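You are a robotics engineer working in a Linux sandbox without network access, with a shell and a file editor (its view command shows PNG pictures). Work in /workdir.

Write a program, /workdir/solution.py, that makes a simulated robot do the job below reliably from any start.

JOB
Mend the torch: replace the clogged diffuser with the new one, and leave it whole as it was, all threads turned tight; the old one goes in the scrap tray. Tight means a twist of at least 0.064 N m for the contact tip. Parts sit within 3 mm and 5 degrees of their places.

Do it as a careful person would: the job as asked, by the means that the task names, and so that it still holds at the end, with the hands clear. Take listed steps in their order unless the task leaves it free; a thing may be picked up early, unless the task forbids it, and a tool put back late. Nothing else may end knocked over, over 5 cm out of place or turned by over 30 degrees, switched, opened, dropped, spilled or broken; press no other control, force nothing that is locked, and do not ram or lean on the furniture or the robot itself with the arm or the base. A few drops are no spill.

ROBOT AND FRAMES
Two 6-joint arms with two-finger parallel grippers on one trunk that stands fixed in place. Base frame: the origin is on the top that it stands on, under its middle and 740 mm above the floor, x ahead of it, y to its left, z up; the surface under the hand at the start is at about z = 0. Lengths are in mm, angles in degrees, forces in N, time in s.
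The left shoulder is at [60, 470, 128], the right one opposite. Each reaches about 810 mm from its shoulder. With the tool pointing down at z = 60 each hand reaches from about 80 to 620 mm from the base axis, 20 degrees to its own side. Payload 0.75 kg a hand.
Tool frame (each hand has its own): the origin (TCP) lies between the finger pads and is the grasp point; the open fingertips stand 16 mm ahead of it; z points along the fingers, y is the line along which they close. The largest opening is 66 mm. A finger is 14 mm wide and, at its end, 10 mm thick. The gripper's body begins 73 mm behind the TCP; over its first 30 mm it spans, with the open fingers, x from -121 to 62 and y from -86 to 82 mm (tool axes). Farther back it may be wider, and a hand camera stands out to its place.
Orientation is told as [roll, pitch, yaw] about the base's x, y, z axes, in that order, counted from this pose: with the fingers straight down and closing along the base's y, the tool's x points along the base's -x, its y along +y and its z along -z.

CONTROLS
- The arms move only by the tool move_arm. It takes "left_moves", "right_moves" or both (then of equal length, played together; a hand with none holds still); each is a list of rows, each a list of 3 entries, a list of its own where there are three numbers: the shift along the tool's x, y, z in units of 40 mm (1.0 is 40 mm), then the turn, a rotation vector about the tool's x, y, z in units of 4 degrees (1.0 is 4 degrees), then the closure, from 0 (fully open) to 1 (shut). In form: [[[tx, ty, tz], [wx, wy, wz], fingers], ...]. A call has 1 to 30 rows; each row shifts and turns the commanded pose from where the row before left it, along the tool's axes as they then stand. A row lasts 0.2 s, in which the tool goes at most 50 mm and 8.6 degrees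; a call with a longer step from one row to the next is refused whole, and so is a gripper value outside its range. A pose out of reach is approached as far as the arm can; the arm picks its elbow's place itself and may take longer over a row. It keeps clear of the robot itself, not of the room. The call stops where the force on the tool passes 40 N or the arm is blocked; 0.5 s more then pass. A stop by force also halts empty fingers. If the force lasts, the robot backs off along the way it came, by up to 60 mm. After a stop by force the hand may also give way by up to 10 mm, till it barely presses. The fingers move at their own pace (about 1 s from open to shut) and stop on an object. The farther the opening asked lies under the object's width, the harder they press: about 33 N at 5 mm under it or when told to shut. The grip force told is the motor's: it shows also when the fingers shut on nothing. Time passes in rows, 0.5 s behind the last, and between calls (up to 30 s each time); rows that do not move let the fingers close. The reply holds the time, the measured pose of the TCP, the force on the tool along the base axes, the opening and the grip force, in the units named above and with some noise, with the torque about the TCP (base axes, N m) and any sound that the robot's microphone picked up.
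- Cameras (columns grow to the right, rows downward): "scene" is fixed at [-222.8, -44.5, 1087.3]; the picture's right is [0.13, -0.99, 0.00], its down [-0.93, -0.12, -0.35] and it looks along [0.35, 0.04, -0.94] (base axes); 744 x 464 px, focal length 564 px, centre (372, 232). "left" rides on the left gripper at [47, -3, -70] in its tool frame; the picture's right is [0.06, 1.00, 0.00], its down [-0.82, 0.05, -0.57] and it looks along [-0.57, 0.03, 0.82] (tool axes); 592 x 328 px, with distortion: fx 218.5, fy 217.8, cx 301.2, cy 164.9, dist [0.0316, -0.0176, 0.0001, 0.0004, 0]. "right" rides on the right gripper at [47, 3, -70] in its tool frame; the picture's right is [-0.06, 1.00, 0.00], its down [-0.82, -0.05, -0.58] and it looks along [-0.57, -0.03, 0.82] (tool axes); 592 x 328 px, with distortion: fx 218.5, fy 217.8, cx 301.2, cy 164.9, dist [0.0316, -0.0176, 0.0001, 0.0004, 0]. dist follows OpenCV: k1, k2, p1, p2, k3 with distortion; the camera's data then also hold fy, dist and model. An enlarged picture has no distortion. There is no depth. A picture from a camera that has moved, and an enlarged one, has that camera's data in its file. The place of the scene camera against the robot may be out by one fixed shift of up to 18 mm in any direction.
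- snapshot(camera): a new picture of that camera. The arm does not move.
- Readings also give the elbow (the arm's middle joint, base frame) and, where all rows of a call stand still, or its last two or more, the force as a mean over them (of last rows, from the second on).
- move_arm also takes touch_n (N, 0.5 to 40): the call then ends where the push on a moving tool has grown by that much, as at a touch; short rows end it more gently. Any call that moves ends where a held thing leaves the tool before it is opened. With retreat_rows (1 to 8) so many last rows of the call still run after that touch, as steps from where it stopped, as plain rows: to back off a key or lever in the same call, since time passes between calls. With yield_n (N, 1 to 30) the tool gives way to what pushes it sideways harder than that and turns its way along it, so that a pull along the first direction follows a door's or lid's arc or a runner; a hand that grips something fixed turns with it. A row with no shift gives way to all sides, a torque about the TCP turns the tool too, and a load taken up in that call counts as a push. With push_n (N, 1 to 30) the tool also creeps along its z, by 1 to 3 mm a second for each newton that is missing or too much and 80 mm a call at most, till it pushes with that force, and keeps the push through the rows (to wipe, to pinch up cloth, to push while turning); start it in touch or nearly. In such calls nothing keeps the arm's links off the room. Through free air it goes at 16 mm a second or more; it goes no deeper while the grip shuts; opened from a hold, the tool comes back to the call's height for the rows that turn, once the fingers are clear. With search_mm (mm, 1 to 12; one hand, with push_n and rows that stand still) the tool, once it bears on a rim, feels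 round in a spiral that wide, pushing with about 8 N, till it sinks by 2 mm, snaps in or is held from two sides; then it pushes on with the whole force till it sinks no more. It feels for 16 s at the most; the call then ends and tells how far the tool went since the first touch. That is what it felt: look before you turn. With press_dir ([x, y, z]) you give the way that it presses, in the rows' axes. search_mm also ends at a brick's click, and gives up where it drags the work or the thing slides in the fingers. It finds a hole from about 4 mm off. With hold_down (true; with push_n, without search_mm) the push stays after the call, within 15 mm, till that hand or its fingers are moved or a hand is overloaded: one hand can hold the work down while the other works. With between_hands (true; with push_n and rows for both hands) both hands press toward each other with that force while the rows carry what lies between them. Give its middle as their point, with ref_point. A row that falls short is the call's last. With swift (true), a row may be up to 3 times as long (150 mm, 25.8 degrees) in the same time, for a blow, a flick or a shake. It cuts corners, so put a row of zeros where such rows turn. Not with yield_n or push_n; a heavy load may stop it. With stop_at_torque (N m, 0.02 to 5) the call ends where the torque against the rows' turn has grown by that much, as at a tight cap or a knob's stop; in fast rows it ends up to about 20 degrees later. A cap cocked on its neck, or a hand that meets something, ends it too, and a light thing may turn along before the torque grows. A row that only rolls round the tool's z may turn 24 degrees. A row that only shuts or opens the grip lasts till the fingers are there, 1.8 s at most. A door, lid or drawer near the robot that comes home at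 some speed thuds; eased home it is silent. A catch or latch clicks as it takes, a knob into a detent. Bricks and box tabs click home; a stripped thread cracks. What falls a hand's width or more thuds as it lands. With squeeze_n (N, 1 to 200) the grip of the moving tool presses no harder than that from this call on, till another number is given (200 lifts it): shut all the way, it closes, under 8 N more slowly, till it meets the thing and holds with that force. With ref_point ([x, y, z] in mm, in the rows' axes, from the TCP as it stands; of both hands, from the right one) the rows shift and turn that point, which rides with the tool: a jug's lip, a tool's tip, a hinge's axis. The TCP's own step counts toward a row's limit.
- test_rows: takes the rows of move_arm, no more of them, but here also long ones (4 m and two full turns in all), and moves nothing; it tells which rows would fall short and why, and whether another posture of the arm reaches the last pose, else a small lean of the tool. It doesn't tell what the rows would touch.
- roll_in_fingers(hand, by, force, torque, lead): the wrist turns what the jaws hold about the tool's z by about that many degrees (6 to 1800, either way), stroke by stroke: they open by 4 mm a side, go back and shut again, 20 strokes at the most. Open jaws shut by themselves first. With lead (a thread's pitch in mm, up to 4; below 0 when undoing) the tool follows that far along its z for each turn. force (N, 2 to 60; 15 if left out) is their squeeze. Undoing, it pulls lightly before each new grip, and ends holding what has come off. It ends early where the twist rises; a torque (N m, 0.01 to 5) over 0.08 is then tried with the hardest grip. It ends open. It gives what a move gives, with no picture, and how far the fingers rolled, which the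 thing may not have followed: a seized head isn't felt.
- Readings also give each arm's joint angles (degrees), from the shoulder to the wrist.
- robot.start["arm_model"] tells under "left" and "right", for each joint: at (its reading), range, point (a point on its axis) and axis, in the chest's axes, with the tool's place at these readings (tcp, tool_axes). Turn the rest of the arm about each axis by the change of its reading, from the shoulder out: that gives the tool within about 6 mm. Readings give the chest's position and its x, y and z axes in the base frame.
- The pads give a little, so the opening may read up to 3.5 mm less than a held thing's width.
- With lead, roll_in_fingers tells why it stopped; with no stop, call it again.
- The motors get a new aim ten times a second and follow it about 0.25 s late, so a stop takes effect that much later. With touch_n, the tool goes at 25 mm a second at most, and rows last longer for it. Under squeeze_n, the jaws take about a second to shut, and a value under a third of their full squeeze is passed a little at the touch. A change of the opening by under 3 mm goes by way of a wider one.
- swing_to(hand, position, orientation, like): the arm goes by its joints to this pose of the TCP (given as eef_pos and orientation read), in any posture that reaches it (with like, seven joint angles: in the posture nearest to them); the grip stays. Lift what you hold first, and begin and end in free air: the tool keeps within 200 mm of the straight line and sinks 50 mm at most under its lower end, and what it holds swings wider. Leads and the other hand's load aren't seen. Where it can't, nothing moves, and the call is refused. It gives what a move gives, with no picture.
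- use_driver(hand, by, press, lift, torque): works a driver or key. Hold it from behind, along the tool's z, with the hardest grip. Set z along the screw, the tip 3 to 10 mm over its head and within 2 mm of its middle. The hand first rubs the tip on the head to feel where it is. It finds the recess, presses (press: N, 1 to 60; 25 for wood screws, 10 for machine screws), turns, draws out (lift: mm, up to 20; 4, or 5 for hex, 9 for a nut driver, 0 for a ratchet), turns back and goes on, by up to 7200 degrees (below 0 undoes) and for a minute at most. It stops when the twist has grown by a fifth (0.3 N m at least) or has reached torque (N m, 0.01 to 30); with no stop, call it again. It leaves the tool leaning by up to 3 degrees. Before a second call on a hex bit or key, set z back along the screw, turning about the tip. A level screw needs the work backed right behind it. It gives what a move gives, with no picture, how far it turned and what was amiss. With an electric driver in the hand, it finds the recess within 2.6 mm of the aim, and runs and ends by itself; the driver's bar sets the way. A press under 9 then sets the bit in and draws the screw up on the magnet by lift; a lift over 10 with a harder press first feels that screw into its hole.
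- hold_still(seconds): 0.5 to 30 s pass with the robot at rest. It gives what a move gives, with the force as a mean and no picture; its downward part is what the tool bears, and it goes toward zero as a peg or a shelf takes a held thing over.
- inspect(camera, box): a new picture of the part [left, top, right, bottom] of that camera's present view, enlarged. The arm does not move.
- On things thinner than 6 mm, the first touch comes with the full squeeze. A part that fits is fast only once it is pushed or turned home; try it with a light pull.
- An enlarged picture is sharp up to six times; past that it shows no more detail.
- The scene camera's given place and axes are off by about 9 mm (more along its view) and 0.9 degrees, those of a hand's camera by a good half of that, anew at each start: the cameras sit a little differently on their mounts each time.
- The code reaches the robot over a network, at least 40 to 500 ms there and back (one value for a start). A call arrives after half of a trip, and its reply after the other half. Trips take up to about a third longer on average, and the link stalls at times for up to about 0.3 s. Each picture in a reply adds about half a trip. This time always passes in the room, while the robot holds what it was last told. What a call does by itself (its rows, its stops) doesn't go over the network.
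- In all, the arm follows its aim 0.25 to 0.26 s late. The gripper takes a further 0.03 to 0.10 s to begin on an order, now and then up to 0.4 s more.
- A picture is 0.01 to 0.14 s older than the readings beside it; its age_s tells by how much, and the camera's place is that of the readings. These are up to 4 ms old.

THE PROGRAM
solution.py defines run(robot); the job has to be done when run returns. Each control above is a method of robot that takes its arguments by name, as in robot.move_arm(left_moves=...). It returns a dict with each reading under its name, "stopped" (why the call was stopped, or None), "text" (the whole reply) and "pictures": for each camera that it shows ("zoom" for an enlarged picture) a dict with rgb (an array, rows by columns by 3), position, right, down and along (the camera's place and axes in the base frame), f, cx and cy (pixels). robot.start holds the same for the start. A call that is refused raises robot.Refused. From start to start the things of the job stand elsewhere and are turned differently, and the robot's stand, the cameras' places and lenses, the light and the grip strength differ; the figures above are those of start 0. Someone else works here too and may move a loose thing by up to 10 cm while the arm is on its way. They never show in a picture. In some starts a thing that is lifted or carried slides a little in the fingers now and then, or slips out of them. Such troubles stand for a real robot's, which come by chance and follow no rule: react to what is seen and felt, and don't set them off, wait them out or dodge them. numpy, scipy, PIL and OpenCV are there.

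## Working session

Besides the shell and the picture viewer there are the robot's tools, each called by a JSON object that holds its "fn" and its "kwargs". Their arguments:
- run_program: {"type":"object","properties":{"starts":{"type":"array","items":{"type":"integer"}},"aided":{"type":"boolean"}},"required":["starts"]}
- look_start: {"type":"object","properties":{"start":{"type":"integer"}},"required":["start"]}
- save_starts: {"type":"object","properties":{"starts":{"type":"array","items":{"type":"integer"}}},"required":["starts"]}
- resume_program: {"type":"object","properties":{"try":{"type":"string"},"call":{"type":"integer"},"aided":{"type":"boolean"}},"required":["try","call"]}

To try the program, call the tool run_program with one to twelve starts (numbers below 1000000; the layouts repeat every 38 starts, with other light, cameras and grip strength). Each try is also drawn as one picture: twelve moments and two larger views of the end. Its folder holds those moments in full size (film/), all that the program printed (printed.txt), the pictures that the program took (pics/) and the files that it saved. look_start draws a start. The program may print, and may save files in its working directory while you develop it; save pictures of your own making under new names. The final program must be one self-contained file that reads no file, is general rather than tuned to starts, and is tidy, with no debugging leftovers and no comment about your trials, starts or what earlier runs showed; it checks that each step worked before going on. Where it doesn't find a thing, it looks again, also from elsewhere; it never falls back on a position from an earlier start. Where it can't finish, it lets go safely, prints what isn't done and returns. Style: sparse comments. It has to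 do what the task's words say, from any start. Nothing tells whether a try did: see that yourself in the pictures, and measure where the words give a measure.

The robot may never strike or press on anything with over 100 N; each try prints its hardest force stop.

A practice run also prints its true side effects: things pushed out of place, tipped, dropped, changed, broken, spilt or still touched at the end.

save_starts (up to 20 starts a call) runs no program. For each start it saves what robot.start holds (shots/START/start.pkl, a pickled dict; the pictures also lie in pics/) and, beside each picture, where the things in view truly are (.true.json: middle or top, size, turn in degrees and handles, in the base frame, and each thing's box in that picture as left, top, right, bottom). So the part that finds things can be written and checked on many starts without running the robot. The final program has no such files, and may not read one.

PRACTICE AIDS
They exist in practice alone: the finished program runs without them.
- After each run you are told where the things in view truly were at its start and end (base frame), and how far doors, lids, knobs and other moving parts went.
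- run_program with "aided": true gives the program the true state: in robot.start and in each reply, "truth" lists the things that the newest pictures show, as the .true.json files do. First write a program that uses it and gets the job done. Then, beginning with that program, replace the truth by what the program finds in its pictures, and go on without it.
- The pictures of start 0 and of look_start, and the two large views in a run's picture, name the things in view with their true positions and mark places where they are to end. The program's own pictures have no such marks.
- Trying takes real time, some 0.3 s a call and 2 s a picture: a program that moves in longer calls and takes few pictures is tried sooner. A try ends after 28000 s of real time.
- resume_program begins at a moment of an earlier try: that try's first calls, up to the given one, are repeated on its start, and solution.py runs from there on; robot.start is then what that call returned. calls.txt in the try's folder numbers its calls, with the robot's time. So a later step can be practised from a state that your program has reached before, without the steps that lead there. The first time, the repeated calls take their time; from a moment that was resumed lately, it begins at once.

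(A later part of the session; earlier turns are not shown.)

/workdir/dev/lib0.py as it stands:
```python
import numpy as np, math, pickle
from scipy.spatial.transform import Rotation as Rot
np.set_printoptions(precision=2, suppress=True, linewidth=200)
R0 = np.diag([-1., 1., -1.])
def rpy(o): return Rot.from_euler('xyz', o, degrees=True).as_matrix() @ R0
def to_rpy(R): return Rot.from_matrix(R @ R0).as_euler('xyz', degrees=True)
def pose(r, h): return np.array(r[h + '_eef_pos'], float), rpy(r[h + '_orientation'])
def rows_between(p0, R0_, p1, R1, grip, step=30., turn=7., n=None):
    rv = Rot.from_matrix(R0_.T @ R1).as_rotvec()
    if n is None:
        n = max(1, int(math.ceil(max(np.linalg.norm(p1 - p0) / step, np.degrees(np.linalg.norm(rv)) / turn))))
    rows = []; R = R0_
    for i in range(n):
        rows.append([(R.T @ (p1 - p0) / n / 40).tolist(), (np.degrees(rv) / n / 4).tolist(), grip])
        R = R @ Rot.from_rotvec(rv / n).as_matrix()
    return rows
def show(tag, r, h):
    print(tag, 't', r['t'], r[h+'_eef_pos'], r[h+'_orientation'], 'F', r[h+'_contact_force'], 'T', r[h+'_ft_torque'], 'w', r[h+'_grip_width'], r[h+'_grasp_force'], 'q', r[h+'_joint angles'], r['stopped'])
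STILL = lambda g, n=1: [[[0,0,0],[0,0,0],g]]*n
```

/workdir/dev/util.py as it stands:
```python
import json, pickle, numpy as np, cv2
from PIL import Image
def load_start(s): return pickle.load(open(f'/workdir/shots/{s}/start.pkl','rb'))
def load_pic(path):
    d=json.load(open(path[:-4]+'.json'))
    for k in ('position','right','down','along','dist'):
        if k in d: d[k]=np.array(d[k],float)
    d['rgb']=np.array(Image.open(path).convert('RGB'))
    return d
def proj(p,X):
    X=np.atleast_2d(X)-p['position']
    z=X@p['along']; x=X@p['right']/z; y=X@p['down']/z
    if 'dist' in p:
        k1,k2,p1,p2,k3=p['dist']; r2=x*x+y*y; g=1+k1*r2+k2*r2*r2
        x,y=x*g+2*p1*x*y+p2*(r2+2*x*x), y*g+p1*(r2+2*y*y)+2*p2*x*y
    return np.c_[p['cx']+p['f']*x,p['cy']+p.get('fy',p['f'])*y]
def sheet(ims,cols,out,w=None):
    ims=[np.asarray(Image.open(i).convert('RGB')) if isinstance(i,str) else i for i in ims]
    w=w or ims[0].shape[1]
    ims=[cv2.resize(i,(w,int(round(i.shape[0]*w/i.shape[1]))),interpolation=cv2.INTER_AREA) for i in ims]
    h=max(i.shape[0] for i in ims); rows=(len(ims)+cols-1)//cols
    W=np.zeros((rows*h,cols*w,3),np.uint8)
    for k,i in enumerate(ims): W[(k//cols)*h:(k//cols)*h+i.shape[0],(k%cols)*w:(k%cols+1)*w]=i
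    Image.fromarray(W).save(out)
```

```bash
cd /workdir; head -40 runs/004_start0/printed.txt | cut -c1-420; echo ......; head -11 runs/004_start30/printed.txt | cut -c1-420; ls runs/004_start0/pics | head -20
```

```text
left 0 left hand would fall short: row 6 (row 6: joint 5 at its end (1 is at the shoulder); short by 11.0 mm and 2.0 degrees; another posture of the arm reaches the last pose)
left -45 left hand would fall short: row 6 (row 6: joint 5 at its end (1 is at the shoulder); short by 11.0 mm and 2.0 degrees; another posture of the arm reaches the last pose)
left 45 left hand would fall short: row 6 (row 6: joint 5 at its end (1 is at the shoulder); short by 11.0 mm and 1.0 degrees; another posture of the arm reaches the last pose)
left -90 left hand would fall short: row 6 (row 6: joint 5 at its end (1 is at the shoulder); short by 12.0 mm and 4.0 degrees; another posture of the arm reaches the last pose)
left 90 left hand would fall short: row 6 (row 6: joint 5 at its end (1 is at the shoulder); short by 11.0 mm and 0.0 degrees; another posture of the arm reaches the last pose)
right 0 every row is in reach
right -45 every row is in reach
right 45 every row is in reach
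right -90 every row is in reach
right 90 every row is in reach
t: 3.9
left_eef_pos: [300.8, 469.8, 345.2]
left_orientation: [0.1, 0.6, 0.0]
left_contact_force: [-2.1, -0.1, -2.8]
left_ft_torque: [0.0, -0.1, 0.01]
left_grip_width: 66.1
left_grasp_force: 0.1
left_joint angles: [0.1, -17.7, 0.0, 85.6, -0.1, 112.8, 0.1]
left_elbow: [24.3, 469.8, 431.5]
right_eef_pos: [145.1, -11.3, 297.2]
right_orientation: [-0.5, 0.6, 79.4]
right_contact_force: [-2.4, -10.5, -6.8]
right_ft_torque: [0.13, 0.02, 0.02]
right_grip_width: 66.0
right_grasp_force: 0.0
right_joint angles: [79.7, 30.7, 0.0, 31.3, -0.6, 118.7, -0.1]
right_elbow: [95.5, -270.2, 357.2]
right joints allow a turn about the tool's z of: [170.0, -170.0]
chest position: [0.0, 0.0, 128.0]
chest axes: [[1.0, 0.0, 0.0], [0.0, 1.0, 0.0], [0.0, 0.0, 1.0]] dict_keys([]) dict_keys(['stopped', 'text', 't', 'left_eef_pos', 'left_orientation', 'left_contact_force', 'left_ft_torque', 'left_grip_width', 'left_grasp_force', 'left_joint angles', 'left_elbow', 'right_eef_pos', 'right_orientation', 'right_contact_force', 'right_ft_torque', 'right_grip_width', 'right_grasp_force', 'right_joint angles', 'right_elbow',
target [145. -10. 300.] 79.53082574228858
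still t 4.9 [145.4, -10.8, 297.4] [-0.6, 0.6, 79.4] F [-2.3, -11.1, -7.4] T [0.15, 0.02, -0.01] w 66.0 0.0 q [79.7, 30.9, 0.0, 30.9, -0.6, 118.9, -0.1] None
still t 5.8 [145.4, -10.8, 297.5] [-0.6, 0.5, 79.4] F [-1.9, -10.8, -8.0] T [0.21, 0.03, 0.03] w 66.0 0.1 q [79.7, 30.9, 0.0, 30.8, -0.7, 118.9, -0.1] None
[145. -10. 290.] t 6.6 [146.2, -6.7, 277.9] [-0.6, 1.8, 79.5] F [2.4, 14.5, 7.3] T [-0.13, 0.04, -0.02] w 66.0 0.1 q [79.7, 30.3, 0.0, 36.0, -0.7, 115.5, -0.1] None
[145. -10. 280.] t 7.5 [146.6, -6.2, 268.8] [-0.6, 1.7, 79.5] F [2.5, 14.4, 7.9] T [-0.16, 0.05, 0.03] w 66.0 0.1 q [79.7, 29.0, 0.0, 40.2, -0.7, 112.6, -0.1] None
[145. -10. 290.] t 8.2 [145.6, -10.4, 287.7] [-0.6, 0.5, 79.5] F [-2.6, -12.0, -7.2] T [0.19, 0.03, -0.02] w 66.0 0.2 q [79.7, 28.8, 0.0, 36.6, -0.7, 115.2, -0.1] None
[145. -10. 300.] t 9.0 [145.6, -10.3, 297.4] [-0.6, 0.5, 79.4] F [-2.5, -12.9, -6.8] T [0.18, 0.02, -0.01] w 66.0 0.0 q [79.7, 31.1, 0.0, 30.4, -0.7, 119.1, -0.1] None
[148. -10. 300.] t 9.7 [145.5, -9.8, 298.4] [-0.6, 0.5, 79.6] F [-2.8, -12.0, -8.1] T [0.2, 0.03, 0.01] w 66.0 0.1 q [79.7, 31.5, 0.0, 29.5, -0.7, 119.6, -0.3] None
[151. -10. 300.] t 10.5 [149.1, -9.3, 298.1] [-0.6, 0.5, 79.6] F [-2.5, -11.4, -7.6] T [0.2, 0.0, 0.01] w 66.0 0.1 q [79.3, 32.1, 0.0, 28.6, -0.7, 119.9, -0.7] None
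[154. -10. 300.] t 11.2 [151.2, -8.4, 298.9] [-0.6, 0.5, 79.6] F [-2.8, -12.4, -7.2] T [0.13, 0.0, 0.04] w 66.0 0.1 q [79.0, 33.0, 0.0, 26.8, -0.7, 120.8, -1.0] None
......
left 0 every row is in reach
left -45 every row is in reach
left 45 every row is in reach
left -90 left hand would fall short: row 4, 5, 6, 7, 8, 9, 10, 11, 12 (row 4: joint 6 at its end (1 is at the shoulder); short by 42.0 mm and 17.0 degrees; no clear posture reaches the last pose from here; it does with the tool turned by [-10.0, 11.0, 0.0] degrees about the base axes)
left 90 every row is in reach
right 0 every row is in reach
right -45 every row is in reach
right 45 every row is in reach
right -90 every row is in reach
right 90 right hand would fall short: row 4, 5, 6, 7, 8, 9, 10, 11, 12 (row 4: joint 6 at its end (1 is at the shoulder); short by 45.0 mm and 15.0 degrees; no clear posture reaches the last pose from here; it does with the tool turned by [-11.0, 11.0, 0.0] degrees about the base axes)
t: 4.6
000_left.json
000_left.png
000_right.json
000_right.png
000_scene.json
000_scene.png
```

```bash
cd /workdir
cat >> dev/lib0.py <<'EOF'
class Hand:
    def __init__(s, robot, h):
        s.robot, s.h = robot, h; s.r = robot.start; s.P, s.R = pose(s.r, h); s.g = 0
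    def move(s, P=None, R=None, g=None, step=30., n=None, extra=0, **kw):
        P = s.P if P is None else np.array(P, float); R = s.R if R is None else R
        if g is not None: s.g = g
        s.r = s.robot.move_arm(**{s.h+'_moves': rows_between(s.P, s.R, P, R, s.g, step=step, n=n) + STILL(s.g, extra)}, **kw)
        s.P, s.R = P, R
        return s.r
    def goto(s, P, R, it=4):
        P = np.array(P, float)
        for i in range(it):
            p, Rm = pose(s.r, s.h)
            k = 1 if i < 2 else .7
            s.move(s.P + k*(P - p), R @ Rm.T @ s.R if i < 2 else s.R)
        show('goto %s' % P, s.r, s.h)
def extra(r):
    return [l for l in r['text'].split('\n') if not any(l.startswith(k) for k in ('left_','right_','chest','t:'))]
EOF
cat dev/lib0.py - > solution.py <<'EOF'
def run(robot):
    r = robot.start
    T = {t['name']: t for t in r['truth']}
    c = np.array(T['steel gas nozzle']['centre'])
    A = Hand(robot, 'right'); B = Hand(robot, 'left')
    yaw = math.degrees(math.atan2(c[1]+470, c[0]-60))
    RR = rpy([0,0,yaw])
    B.goto([c[0]-10, c[1]+230, 190], rpy([0,-40,-85]), it=1)
    A.goto([c[0], c[1]-30, 280], RR, it=2)
    robot.snapshot(camera='right')
    A.goto([c[0], c[1], 240], RR)
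    robot.snapshot(camera='right')
    robot.inspect(camera='right', box=[220,20,380,180])
    robot.snapshot(camera='left')
    robot.snapshot(camera='scene')
EOF
```

```text
(no output)
```

{"fn": "run_program", "kwargs": {"starts": [0], "aided": true}}

```text
start 0: the program ran to its end; ended at 11 s after 12 calls; force stops 0; side effects: none; picture: runs/005_start0/film.png
truly, at the start (base frame, mm): new diffuser middle [74.0, -202.0, 11.0], turned 156.0 degrees; contact tip middle [145.0, -10.0, 179.0], turned -90.0 degrees; steel gas nozzle middle [145.0, -10.0, 163.0], turned -90.0 degrees; scrap tray top [165.0, -270.0, 4.0], turned -90.0 degrees; scrap tray middle [165.0, -270.0, 15.0], turned -90.0 degrees; leaflet middle [426.0, -57.0, 133.0], turned -78.0 degrees; tip block middle [165.0, -140.0, 8.0], turned -90.0 degrees
truly, at the end (base frame, mm): new diffuser middle [74.0, -202.0, 11.0], turned 156.0 degrees; contact tip middle [145.0, -10.0, 179.0], turned -90.0 degrees; steel gas nozzle middle [145.0, -10.0, 163.0], turned -90.0 degrees; scrap tray top [165.0, -270.0, 4.0], turned -90.0 degrees; tip block middle [165.0, -140.0, 8.0], turned -90.0 degrees; leaflet middle [426.0, -57.0, 133.0], turned -78.0 degrees; scrap tray middle [165.0, -270.0, 15.0], turned -90.0 degrees
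goto [135. 220. 190.] t 3.5 [136.8, 221.0, 189.0] [0.9, -39.6, -85.3] F [0.7, -0.4, 2.3] T [0.14, -0.01, -0.03] w 66.1 0.1 q [62.6, -42.4, 0.0, 141.3, 18.9, 45.1, -31.4] None
goto [145. -40. 280.] t 7.2 [145.5, -39.8, 280.3] [-0.2, 0.3, 79.7] F [-1.8, -8.7, -6.6] T [0.15, -0.08, -0.02] w 66.0 0.1 q [78.9, 18.7, 0.0, 54.5, -0.2, 107.2, -1.0] None
goto [145. -10. 240.] t 10.9 [145.1, -11.3, 238.1] [0.0, 0.7, 79.3] F [-1.7, -9.1, -5.4] T [0.19, -0.08, -0.02] w 66.0 0.0 q [79.5, 23.7, 0.0, 54.9, 0.0, 102.1, 0.1] None
```

```bash
cd /workdir; cat > dev/last.py <<'EOF'
import sys,glob; sys.path.insert(0,'/workdir/dev')
from util import *
# usage: last.py RUN|- cols width idx...
run=sorted(glob.glob('/workdir/runs/*'))[-1] if sys.argv[1]=='-' else glob.glob('/workdir/runs/'+sys.argv[1]+'*')[0]
fs=sorted(f for f in glob.glob(run+'/pics/*.png') if '/000_' not in f)
if len(sys.argv)>4: fs=[fs[int(i)] for i in sys.argv[4:]]
print(run,[f.split('/')[-1] for f in fs])
sheet(fs,int(sys.argv[2]),'/workdir/pics/t.png',int(sys.argv[3]))
EOF
python3 dev/last.py - 2 592
```

```text
/workdir/runs/005_start0 ['005_right.png', '010_right.png', '011_zoom.png', '012_left.png', '013_scene.png']
```

View /workdir/pics/t.png

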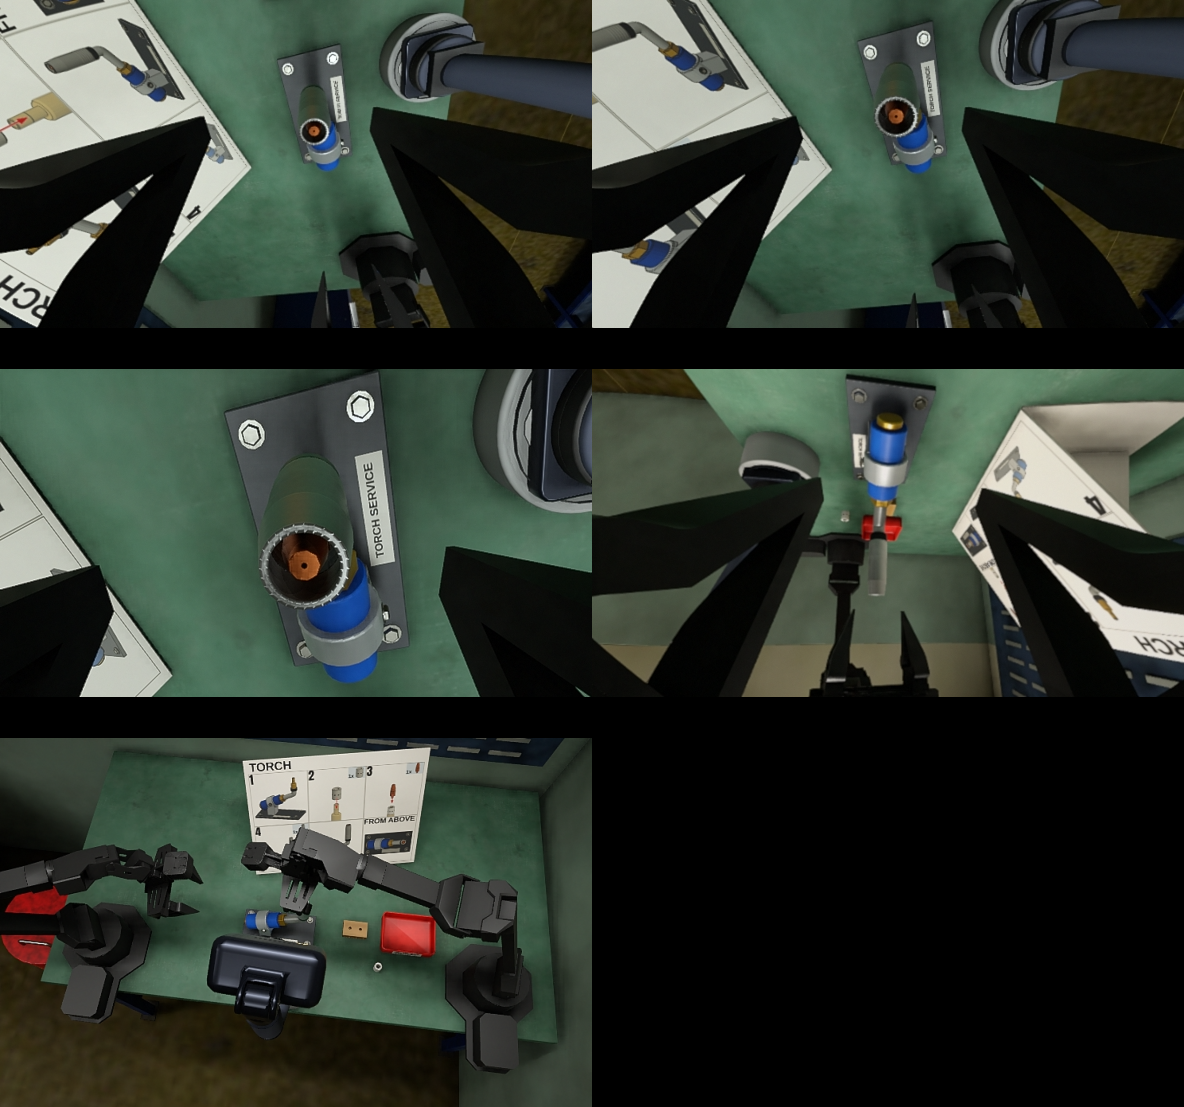

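```bash
cd /workdir; cat dev/lib0.py - > solution.py <<'EOF'
def tr(r):
    print('   ', [(t['name'][:8], t['centre'], t['tilt'], t['yaw']) for t in r.get('truth', []) if 'centre' in t and t['name'][:4] not in ('leaf','scra','tip ')], extra(r))
def run(robot):
    r = robot.start
    T = {t['name']: t for t in r['truth']}
    c = np.array(T['steel gas nozzle']['centre'])
    A = Hand(robot, 'right'); B = Hand(robot, 'left')
    yaw = math.degrees(math.atan2(c[1]+470, c[0]-60))
    RR = rpy([0,0,yaw])
    B.goto([c[0]-10, c[1]+230, 190], rpy([0,-40,-85]), it=1)
    A.goto([c[0]-9, c[1], 260], RR, it=2)
    A.goto([c[0]-9, c[1], 225], RR, it=2)
    robot.snapshot(camera='right')
    A.goto([c[0]-9, c[1], 180], RR, it=3)
    robot.snapshot(camera='right')
    robot.inspect(camera='left', box=[220,130,360,290])
    r = A.move(g=1); show('shut', r, 'right'); tr(r)
    robot.snapshot(camera='right')
    for i in range(12):
        r = A.move(A.P + [0,0,4 if i < 8 else 15]); show('up', r, 'right'); tr(robot.inspect(camera='left', box=[220,130,360,290]) if i%3==2 else r)
        if r['stopped']: break
    robot.snapshot(camera='right')
    robot.inspect(camera='right', box=[220,20,380,180])
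EOF
```

```text
(no output)
```

{"fn": "run_program", "kwargs": {"starts": [0], "aided": true}}

```text
start 0: the program ran to its end; ended at 23 s after 31 calls; force stops 0; side effects: torch nozzle is still touched; picture: runs/006_start0/film.png
truly, at the start (base frame, mm): new diffuser middle [74.0, -202.0, 11.0], turned 156.0 degrees; contact tip middle [145.0, -10.0, 179.0], turned -90.0 degrees; steel gas nozzle middle [145.0, -10.0, 163.0], turned -90.0 degrees; scrap tray top [165.0, -270.0, 4.0], turned -90.0 degrees; scrap tray middle [165.0, -270.0, 15.0], turned -90.0 degrees; leaflet middle [426.0, -57.0, 133.0], turned -78.0 degrees; tip block middle [165.0, -140.0, 8.0], turned -90.0 degrees
truly, at the end (base frame, mm): new diffuser middle [74.0, -202.0, 11.0], turned 156.0 degrees; contact tip middle [145.0, -10.0, 179.0], turned -90.0 degrees; steel gas nozzle middle [141.0, -8.0, 257.0], turned -90.0 degrees; clogged diffuser middle [145.0, -10.0, 156.0], turned -90.0 degrees; scrap tray top [165.0, -270.0, 4.0], turned -90.0 degrees; tip block middle [165.0, -140.0, 8.0], turned -90.0 degrees; leaflet middle [426.0, -57.0, 133.0], turned -78.0 degrees; scrap tray middle [165.0, -270.0, 15.0], turned -90.0 degrees
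, -90.0)] ['2.06 times; it has an f, cx and cy of its own']
up t 18.8 [137.3, -10.1, 210.8] [0.0, -0.6, 79.2] F [-1.4, -7.3, -4.8] T [0.16, -0.02, -0.01] w 25.3 33.1 q [80.4, 21.5, 0.0, 63.7, 0.0, 94.3, 1.2] None
    [('new diff', [74.0, -202.0, 11.0], 0, 156.0), ('contact ', [145.0, -10.0, 179.0], 0, -90.0), ('steel ga', [143.0, -9.0, 189.0], 1, -90.0), ('clogged ', [145.0, -10.0, 156.0], 0, -90.0)] ["right joints allow a turn about the tool's z of: [170.0, -170.0]"]
up t 19.5 [137.3, -10.1, 216.8] [0.0, -0.8, 79.2] F [-0.8, -9.5, -5.5] T [0.13, -0.03, -0.03] w 25.3 33.1 q [80.5, 21.5, 0.0, 62.5, 0.0, 95.2, 1.2] None
    [('new diff', [74.0, -202.0, 11.0], 0, 156.0), ('contact ', [145.0, -10.0, 179.0], 0, -90.0), ('steel ga', [143.0, -9.0, 195.0], 1, -90.0), ('clogged ', [145.0, -10.0, 156.0], 0, -90.0)] ["right joints allow a turn about the tool's z of: [170.0, -170.0]"]
up t 20.3 [136.8, -10.2, 232.6] [0.0, -1.0, 79.3] F [-2.3, -9.8, -5.7] T [0.15, -0.07, -0.01] w 25.3 33.2 q [80.5, 21.7, 0.0, 59.2, 0.0, 98.1, 1.2] None
    [('new diff', [74.0, -202.0, 11.0], 0, 156.0), ('contact ', [145.0, -10.0, 179.0], 0, -90.0), ('steel ga', [143.0, -9.0, 211.0], 1, -90.0), ('clogged ', [145.0, -10.0, 156.0], 0, -90.0)] ['2.06 times; it has an f, cx and cy of its own']
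up t 21.1 [136.6, -10.2, 248.6] [0.0, -1.0, 79.3] F [-2.8, -9.8, -6.1] T [0.13, -0.07, 0.01] w 25.3 33.1 q [80.6, 22.6, 0.0, 54.8, 0.0, 101.7, 1.2] None
    [('new diff', [74.0, -202.0, 11.0], 0, 156.0), ('contact ', [145.0, -10.0, 179.0], 0, -90.0), ('steel ga', [142.0, -8.0, 227.0], 1, -90.0), ('clogged ', [145.0, -10.0, 156.0], 0, -90.0)] ["right joints allow a turn about the tool's z of: [170.0, -170.0]"]
up t 21.9 [136.1, -9.5, 263.0] [0.0, -1.0, 79.4] F [-1.0, -10.5, -6.3] T [0.12, -0.06, 0.0] w 25.3 33.0 q [80.6, 23.7, 0.0, 50.0, 0.0, 105.3, 1.2] None
    [('new diff', [74.0, -202.0, 11.0], 0, 156.0), ('contact ', [145.0, -10.0, 179.0], 0, -90.0), ('steel ga', [142.0, -8.0, 242.0], 1, -90.0), ('clogged ', [145.0, -10.0, 156.0], 0, -90.0)] ["right joints allow a turn about the tool's z of: [170.0, -170.0]"]
up t 22.6 [136.1, -9.9, 278.1] [0.1, -1.1, 79.3] F [-1.4, -10.9, -7.2] T [0.16, -0.07, -0.03] w 25.3 33.0 q [80.6, 25.0, 0.0, 44.8, 0.0, 109.1, 1.2] None
    [('new diff', [74.0, -202.0, 11.0], 0, 156.0), ('contact ', [145.0, -10.0, 179.0], 0, -90.0), ('steel ga', [141.0, -8.0, 257.0], 1, -90.0), ('clogged ', [145.0, -10.0, 156.0], 0, -90.0)] ['2.06 times; it has an f, cx and cy of its own']
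```

```bash
cd /workdir; cat $(ls -d runs/* | tail -1)/printed.txt | cut -c1-230 | head -22; python3 dev/last.py - 3 560
```

```text
goto [135. 220. 190.] t 3.5 [136.6, 220.8, 189.7] [0.7, -39.4, -85.3] F [0.6, -0.6, 2.2] T [0.12, -0.03, -0.02] w 66.1 0.1 q [62.4, -42.3, 0.0, 141.0, 19.3, 45.6, -31.8] None
goto [136. -10. 260.] t 7.2 [136.9, -9.5, 259.8] [-0.2, 0.0, 79.5] F [-1.4, -7.8, -4.2] T [0.02, -0.02, -0.05] w 66.0 0.1 q [80.6, 24.5, 0.0, 49.4, -0.2, 106.2, 1.0] None
goto [136. -10. 225.] t 8.9 [135.7, -9.4, 226.2] [0.1, -0.1, 79.7] F [1.7, 11.8, 3.0] T [-0.09, -0.04, 0.0] w 66.0 0.1 q [80.6, 22.4, 0.0, 59.3, 0.1, 98.2, 0.9] None
goto [136. -10. 180.] t 11.5 [135.1, -10.8, 184.1] [0.1, -0.7, 79.8] F [-2.1, -6.2, -3.4] T [0.12, -0.07, 0.01] w 66.0 0.0 q [80.6, 21.0, 0.0, 69.6, 0.1, 88.8, 0.8] None
shut t 13.0 [138.6, -11.0, 184.5] [0.0, -0.8, 79.1] F [0.6, -3.1, 0.2] T [-0.03, 0.1, 0.0] w 25.3 32.5 q [80.3, 21.0, 0.0, 69.5, 0.0, 88.8, 1.1] None
    [('new diff', [74.0, -202.0, 11.0], 0, 156.0), ('contact ', [145.0, -10.0, 179.0], 0, -90.0), ('steel ga', [145.0, -10.0, 163.0], 1, -90.0)] ["right joints allow a turn about the tool's z of: [170.0, -170.0]"]
up t 13.9 [138.5, -10.9, 184.6] [0.0, -0.6, 79.0] F [-1.2, -9.1, -7.9] T [0.27, -0.01, 0.0] w 25.3 32.9 q [80.3, 21.1, 0.0, 69.3, 0.0, 89.0, 1.2] None
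    [('new diff', [74.0, -202.0, 11.0], 0, 156.0), ('contact ', [145.0, -10.0, 179.0], 0, -90.0), ('steel ga', [144.0, -10.0, 163.0], 1, -90.0)] ["right joints allow a turn about the tool's z of: [170.0, -170.0]"]
up t 14.8 [138.6, -10.9, 185.0] [0.0, -0.3, 79.1] F [-0.4, -8.7, -12.8] T [0.28, -0.02, 0.01] w 25.3 33.1 q [80.3, 21.4, 0.0, 68.8, 0.0, 89.6, 1.2] None
    [('new diff', [74.0, -202.0, 11.0], 0, 156.0), ('contact ', [145.0, -10.0, 179.0], 0, -90.0), ('steel ga', [144.0, -10.0, 164.0], 1, -90.0)] ["right joints allow a turn about the tool's z of: [170.0, -170.0]"]
up t 15.6 [138.2, -10.8, 191.2] [0.0, -0.1, 79.1] F [-1.1, -8.2, -8.1] T [0.12, -0.07, -0.02] w 25.3 32.4 q [80.3, 21.5, 0.0, 67.4, 0.0, 91.0, 1.2] None
    [('new diff', [74.0, -202.0, 11.0], 0, 156.0), ('contact ', [145.0, -10.0, 179.0], 0, -90.0), ('steel ga', [144.0, -10.0, 170.0], 1, -90.0)] ['2.06 times; it has an f, cx and cy of its own']
up t 16.4 [138.4, -10.7, 197.3] [0.0, -0.2, 79.1] F [-1.6, -9.8, -5.5] T [0.04, -0.02, -0.03] w 25.3 33.0 q [80.3, 21.5, 0.0, 66.2, 0.0, 92.1, 1.2] None
    [('new diff', [74.0, -202.0, 11.0], 0, 156.0), ('contact ', [145.0, -10.0, 179.0], 0, -90.0), ('steel ga', [144.0, -10.0, 176.0], 1, -90.0)] ["right joints allow a turn about the tool's z of: [170.0, -170.0]", 'heard: pop']
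up t 17.2 [138.1, -9.9, 202.8] [0.0, -0.5, 79.1] F [-0.5, -7.6, -5.3] T [0.14, -0.02, -0.01] w 25.3 33.4 q [80.4, 21.5, 0.0, 65.2, 0.0, 92.8, 1.2] None
    [('new diff', [74.0, -202.0, 11.0], 0, 156.0), ('contact ', [145.0, -10.0, 179.0], 0, -90.0), ('steel ga', [144.0, -9.0, 181.0], 1, -90.0)] ["right joints allow a turn about the tool's z of: [170.0, -170.0]"]
up t 17.9 [137.8, -10.0, 206.5] [0.0, -0.6, 79.2] F [-0.4, -6.3, -5.4] T [0.16, -0.04, -0.01] w 25.3 33.6 q [80.4, 21.5, 0.0, 64.5, 0.0, 93.5, 1.2] None
    [('new diff', [74.0, -202.0, 11.0], 0, 156.0), ('contact ', [145.0, -10.0, 179.0], 0, -90.0), ('steel ga', [144.0, -9.0, 185.0], 1, -90.0), ('clogged ', [145.0, -10.0, 156.0], 0, -90.0)] ['2.06 times; it has an f, cx and cy of
up t 18.8 [137.3, -10.1, 210.8] [0.0, -0.6, 79.2] F [-1.4, -7.3, -4.8] T [0.16, -0.02, -0.01] w 25.3 33.1 q [80.4, 21.5, 0.0, 63.7, 0.0, 94.3, 1.2] None
    [('new diff', [74.0, -202.0, 11.0], 0, 156.0), ('contact ', [145.0, -10.0, 179.0], 0, -90.0), ('steel ga', [143.0, -9.0, 189.0], 1, -90.0), ('clogged ', [145.0, -10.0, 156.0], 0, -90.0)] ["right joints allow a turn about the t
up t 19.5 [137.3, -10.1, 216.8] [0.0, -0.8, 79.2] F [-0.8, -9.5, -5.5] T [0.13, -0.03, -0.03] w 25.3 33.1 q [80.5, 21.5, 0.0, 62.5, 0.0, 95.2, 1.2] None
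    [('new diff', [74.0, -202.0, 11.0], 0, 156.0), ('contact ', [145.0, -10.0, 179.0], 0, -90.0), ('steel ga', [143.0, -9.0, 195.0], 1, -90.0), ('clogged ', [145.0, -10.0, 156.0], 0, -90.0)] ["right joints allow a turn about the t
/workdir/runs/006_start0 ['007_right.png', '012_right.png', '013_zoom.png', '015_right.png', '019_zoom.png', '024_zoom.png', '028_zoom.png', '033_zoom.png', '034_right.png', '035_zoom.png']
```

View /workdir/pics/t.png

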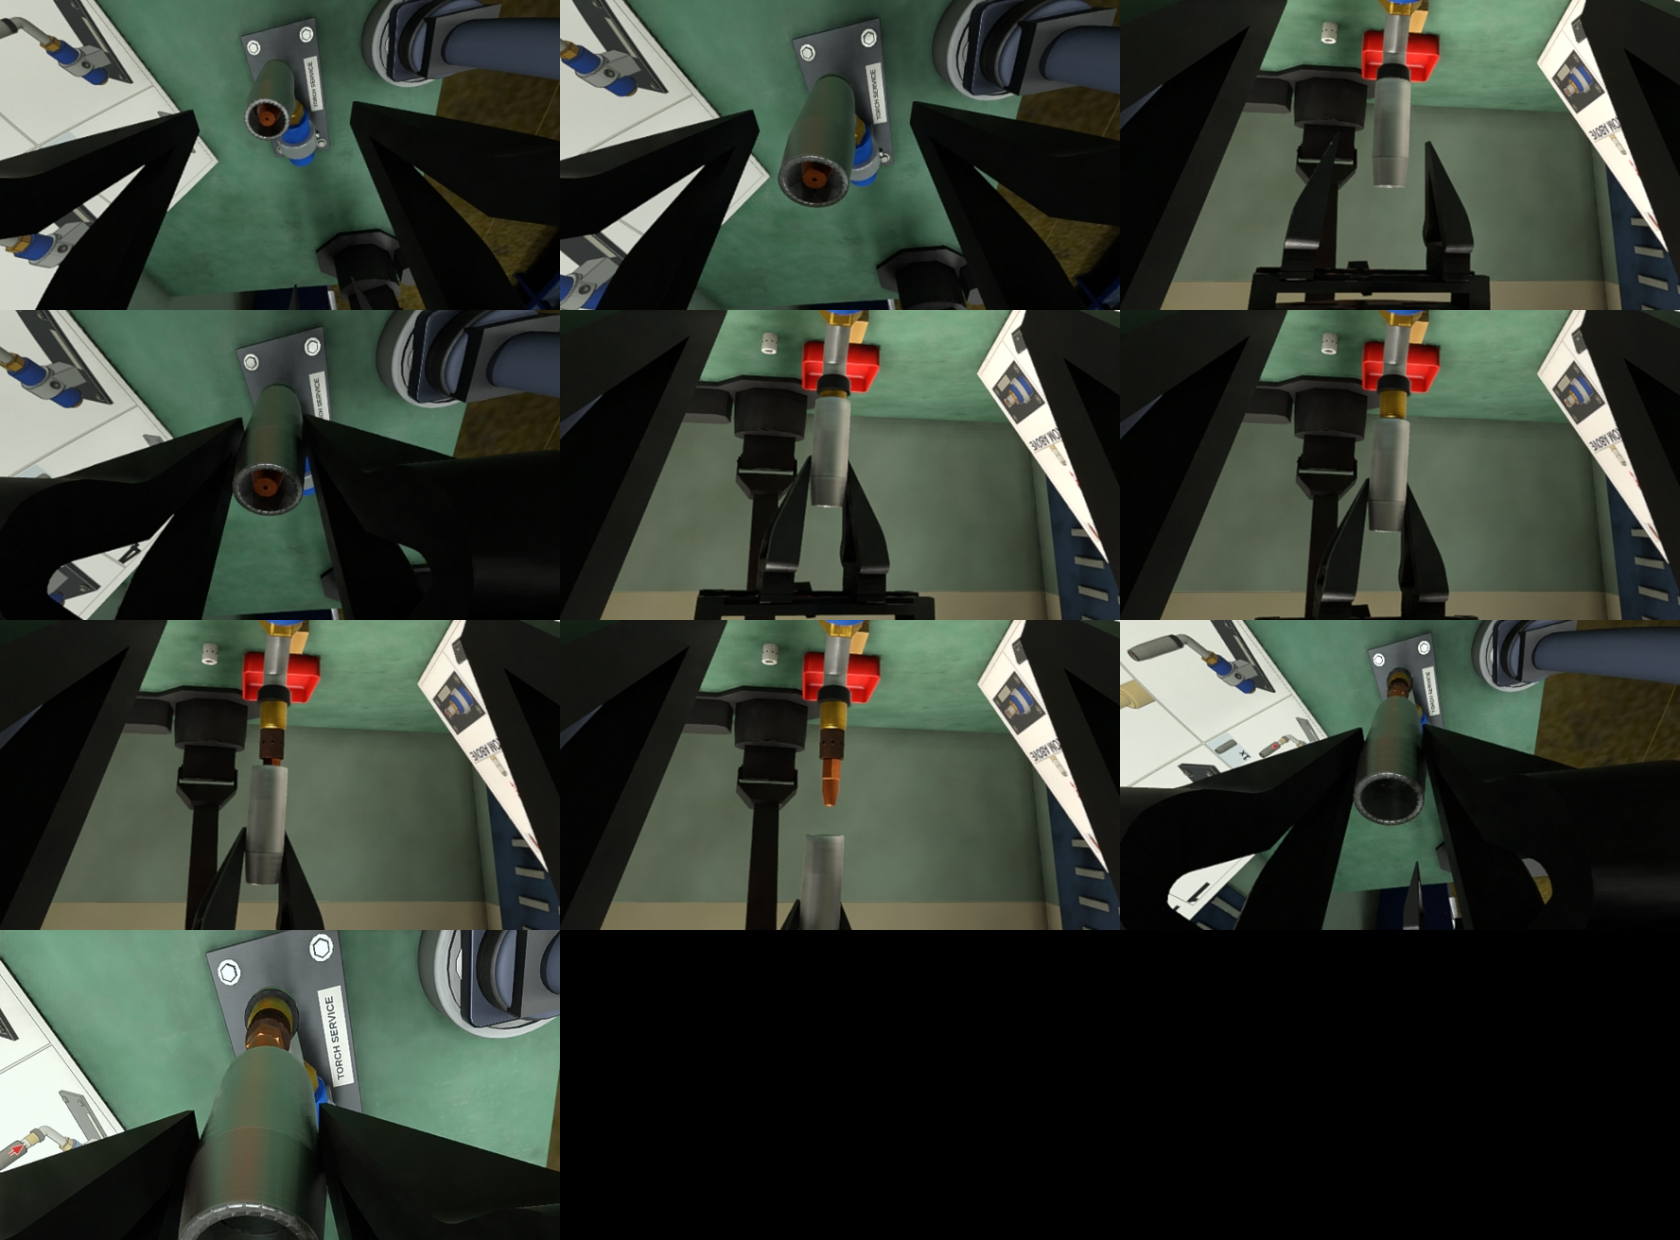

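```bash
cd /workdir; tail -2 runs/006_start0/calls.txt; cat dev/lib0.py - > solution.py <<'EOF'
def run(robot):
    r = robot.start
    c = np.array([145., -10, 163])
    A = Hand(robot, 'right'); B = Hand(robot, 'left'); A.g = 1
    for P in ([-50, 0, 200], [-20,0,100], [-100, 0, 250]):
        print(P, robot.test_rows(right_moves=rows_between(A.P, A.R, np.array(P, float), A.R, 1, n=12))['text'])
    A.move([200, -250, 270], rpy([0,0,60]))
    B.goto([c[0]-5, c[1]+130, 200], rpy([0,-45,-88]), it=2)
    robot.snapshot(camera='left')
    robot.inspect(camera='left', box=[230,90,370,250])
    B.goto([c[0]+120, c[1]+60, 150], rpy([0,-45,-155]), it=2)
    robot.snapshot(camera='left')
    robot.inspect(camera='left', box=[150,0,450,250])
    B.move(B.P + [0,0,100])
    B.goto([c[0], c[1]+40, 250], rpy([0,0,-80]), it=2)
    robot.snapshot(camera='left')
    B.goto([c[0], c[1], 225], rpy([0,0,-80]), it=3)
    robot.snapshot(camera='left')
    robot.inspect(camera='left', box=[220,20,380,180])
EOF
```

```text
30 22.8 s snapshot
31 22.8 s inspect
```

{"fn": "resume_program", "kwargs": {"try": "006_start0", "call": 31, "aided": true}}

```text
start 0: the program ran to its end; ended at 39 s after 21 calls; force stops 0; side effects: torch nozzle is still touched; picture: runs/007_start0/film.png
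truly, at the start (base frame, mm): new diffuser middle [74.0, -202.0, 11.0], turned 156.0 degrees; contact tip middle [145.0, -10.0, 179.0], turned -90.0 degrees; steel gas nozzle middle [145.0, -10.0, 163.0], turned -90.0 degrees; scrap tray top [165.0, -270.0, 4.0], turned -90.0 degrees; scrap tray middle [165.0, -270.0, 15.0], turned -90.0 degrees; leaflet middle [426.0, -57.0, 133.0], turned -78.0 degrees; tip block middle [165.0, -140.0, 8.0], turned -90.0 degrees
truly, at the end (base frame, mm): new diffuser middle [74.0, -202.0, 11.0], turned 156.0 degrees; contact tip middle [145.0, -10.0, 179.0], turned -90.0 degrees; steel gas nozzle middle [205.0, -250.0, 247.0], turned -109.0 degrees; clogged diffuser middle [145.0, -9.0, 156.0], turned -91.0 degrees; scrap tray top [165.0, -270.0, 4.0], turned -90.0 degrees; tip block middle [165.0, -140.0, 8.0], turned -90.0 degrees; scrap tray middle [165.0, -270.0, 15.0], turned -90.0 degrees; leaflet middle [426.0, -57.0, 133.0], turned -78.0 degrees
[-50, 0, 200] right hand would fall short: row 8, 9, 10, 11, 12 (row 8: the arm would meet the robot's body; short by 15.0 mm and 0.0 degrees; no clear posture reaches the last pose from here)
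[-20, 0, 100] right hand would fall short: row 8, 9, 10, 11, 12 (row 8: the arm would meet the robot's body; short by 19.0 mm and 0.0 degrees; no clear posture reaches the last pose from here)
[-100, 0, 250] right hand would fall short: row 7, 8, 9, 10, 11, 12 (row 7: the arm would meet the robot's body; short by 17.0 mm and 0.0 degrees; no clear posture reaches the last pose from here)
goto [140. 120. 200.] t 27.4 [139.7, 119.7, 199.9] [0.5, -44.8, -88.5] F [-1.2, 4.4, -1.5] T [0.08, 0.05, -0.04] w 66.1 0.0 q [70.4, -23.5, 0.0, 130.0, 23.4, 32.1, -33.2] None
goto [265.  50. 150.] t 30.9 [266.1, 47.9, 149.7] [-0.4, -45.3, -155.1] F [2.3, -2.4, 1.7] T [0.05, 0.17, -0.07] w 66.1 0.0 q [47.3, 30.1, 0.0, 72.8, 42.5, 93.4, -111.7] None
goto [145.  30. 250.] t 36.4 [145.9, 28.7, 251.7] [0.3, 0.2, -80.0] F [0.6, -3.3, 2.5] T [0.17, -0.02, 0.01] w 66.1 0.1 q [79.1, 19.5, 0.0, 58.9, -0.3, 101.8, -1.0] None
goto [145. -10. 225.] t 38.9 [144.6, -10.8, 224.4] [-0.3, -0.1, -80.2] F [-0.2, -0.7, 0.6] T [0.07, 0.02, -0.02] w 66.1 0.0 q [79.9, 28.2, 0.0, 50.3, 0.4, 101.5, -0.3] None
```

```bash
cd /workdir; python3 dev/last.py - 3 592
```

```text
/workdir/runs/007_start0 ['036_zoom.png', '043_left.png', '044_zoom.png', '048_left.png', '049_zoom.png', '054_left.png', '058_left.png', '059_zoom.png']
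```

View /workdir/pics/t.png

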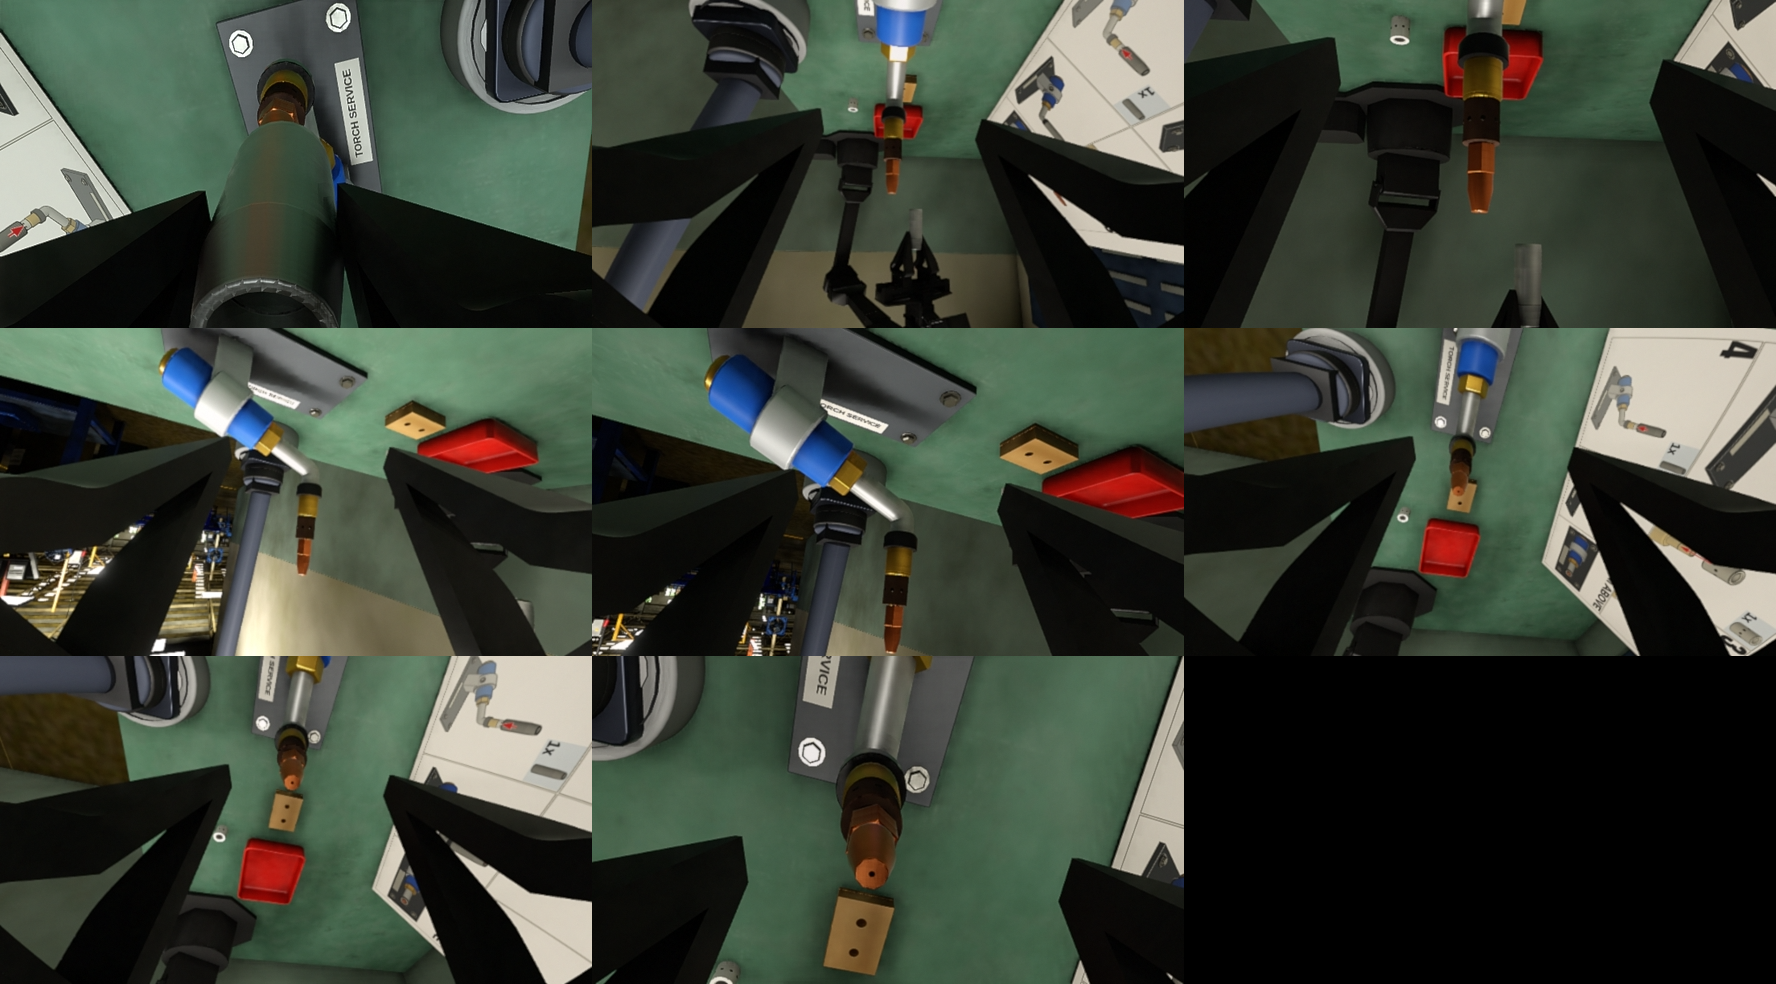

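```bash
cd /workdir
python3 - <<'EOF'
import sys; sys.path.insert(0,'dev')
from util import *
def rect(p,O,U,V,ur,vr,s=4):
    u,v=np.meshgrid(np.arange(ur[0],ur[1],1/s),np.arange(vr[1],vr[0],-1/s))
    X=np.array(O)+u.reshape(-1,1)*np.array(U)+v.reshape(-1,1)*np.array(V)
    q=proj(p,X).reshape(*u.shape,2).astype(np.float32)-.5
    im=cv2.remap(p['rgb'],q[...,0],q[...,1],cv2.INTER_CUBIC)
    im=cv2.convertScaleAbs(im,alpha=1.3)
    for a in range(-200,300,20):
        x=int((a-ur[0])*s); y=int((vr[1]-a)*s)
        cv2.line(im,(x,0),(x,2000),(255,255,0) if a==0 else (200,200,200),1) if a%40==0 else None
        cv2.line(im,(0,y),(2000,y),(255,255,0) if a==0 else (200,200,200),1) if a%40==0 else None
        cv2.putText(im,str(a),(x+2,12),0,.4,(255,255,0)); cv2.putText(im,str(a),(2,y-2),0,.4,(255,255,0))
    return im
a=load_pic('runs/007_start0/pics/049_zoom.png'); b=load_pic('runs/003_start0/pics/008_zoom.png'); c=load_pic('runs/005_start0/pics/005_right.png')
i1=rect(a,[145,-10,0],[0,1,0],[0,0,1],(-50,160),(0,210),3)
i2=rect(b,[145,-10,8],[0,1,0],[-1,0,0],(-50,160),(-105,105),3)
i3=rect(c,[145,-10,8],[0,1,0],[-1,0,0],(-50,160),(-105,105),3)
sheet([i1,i2,i3],3,'pics/t.png')
EOF
```

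```text
(no output)
```

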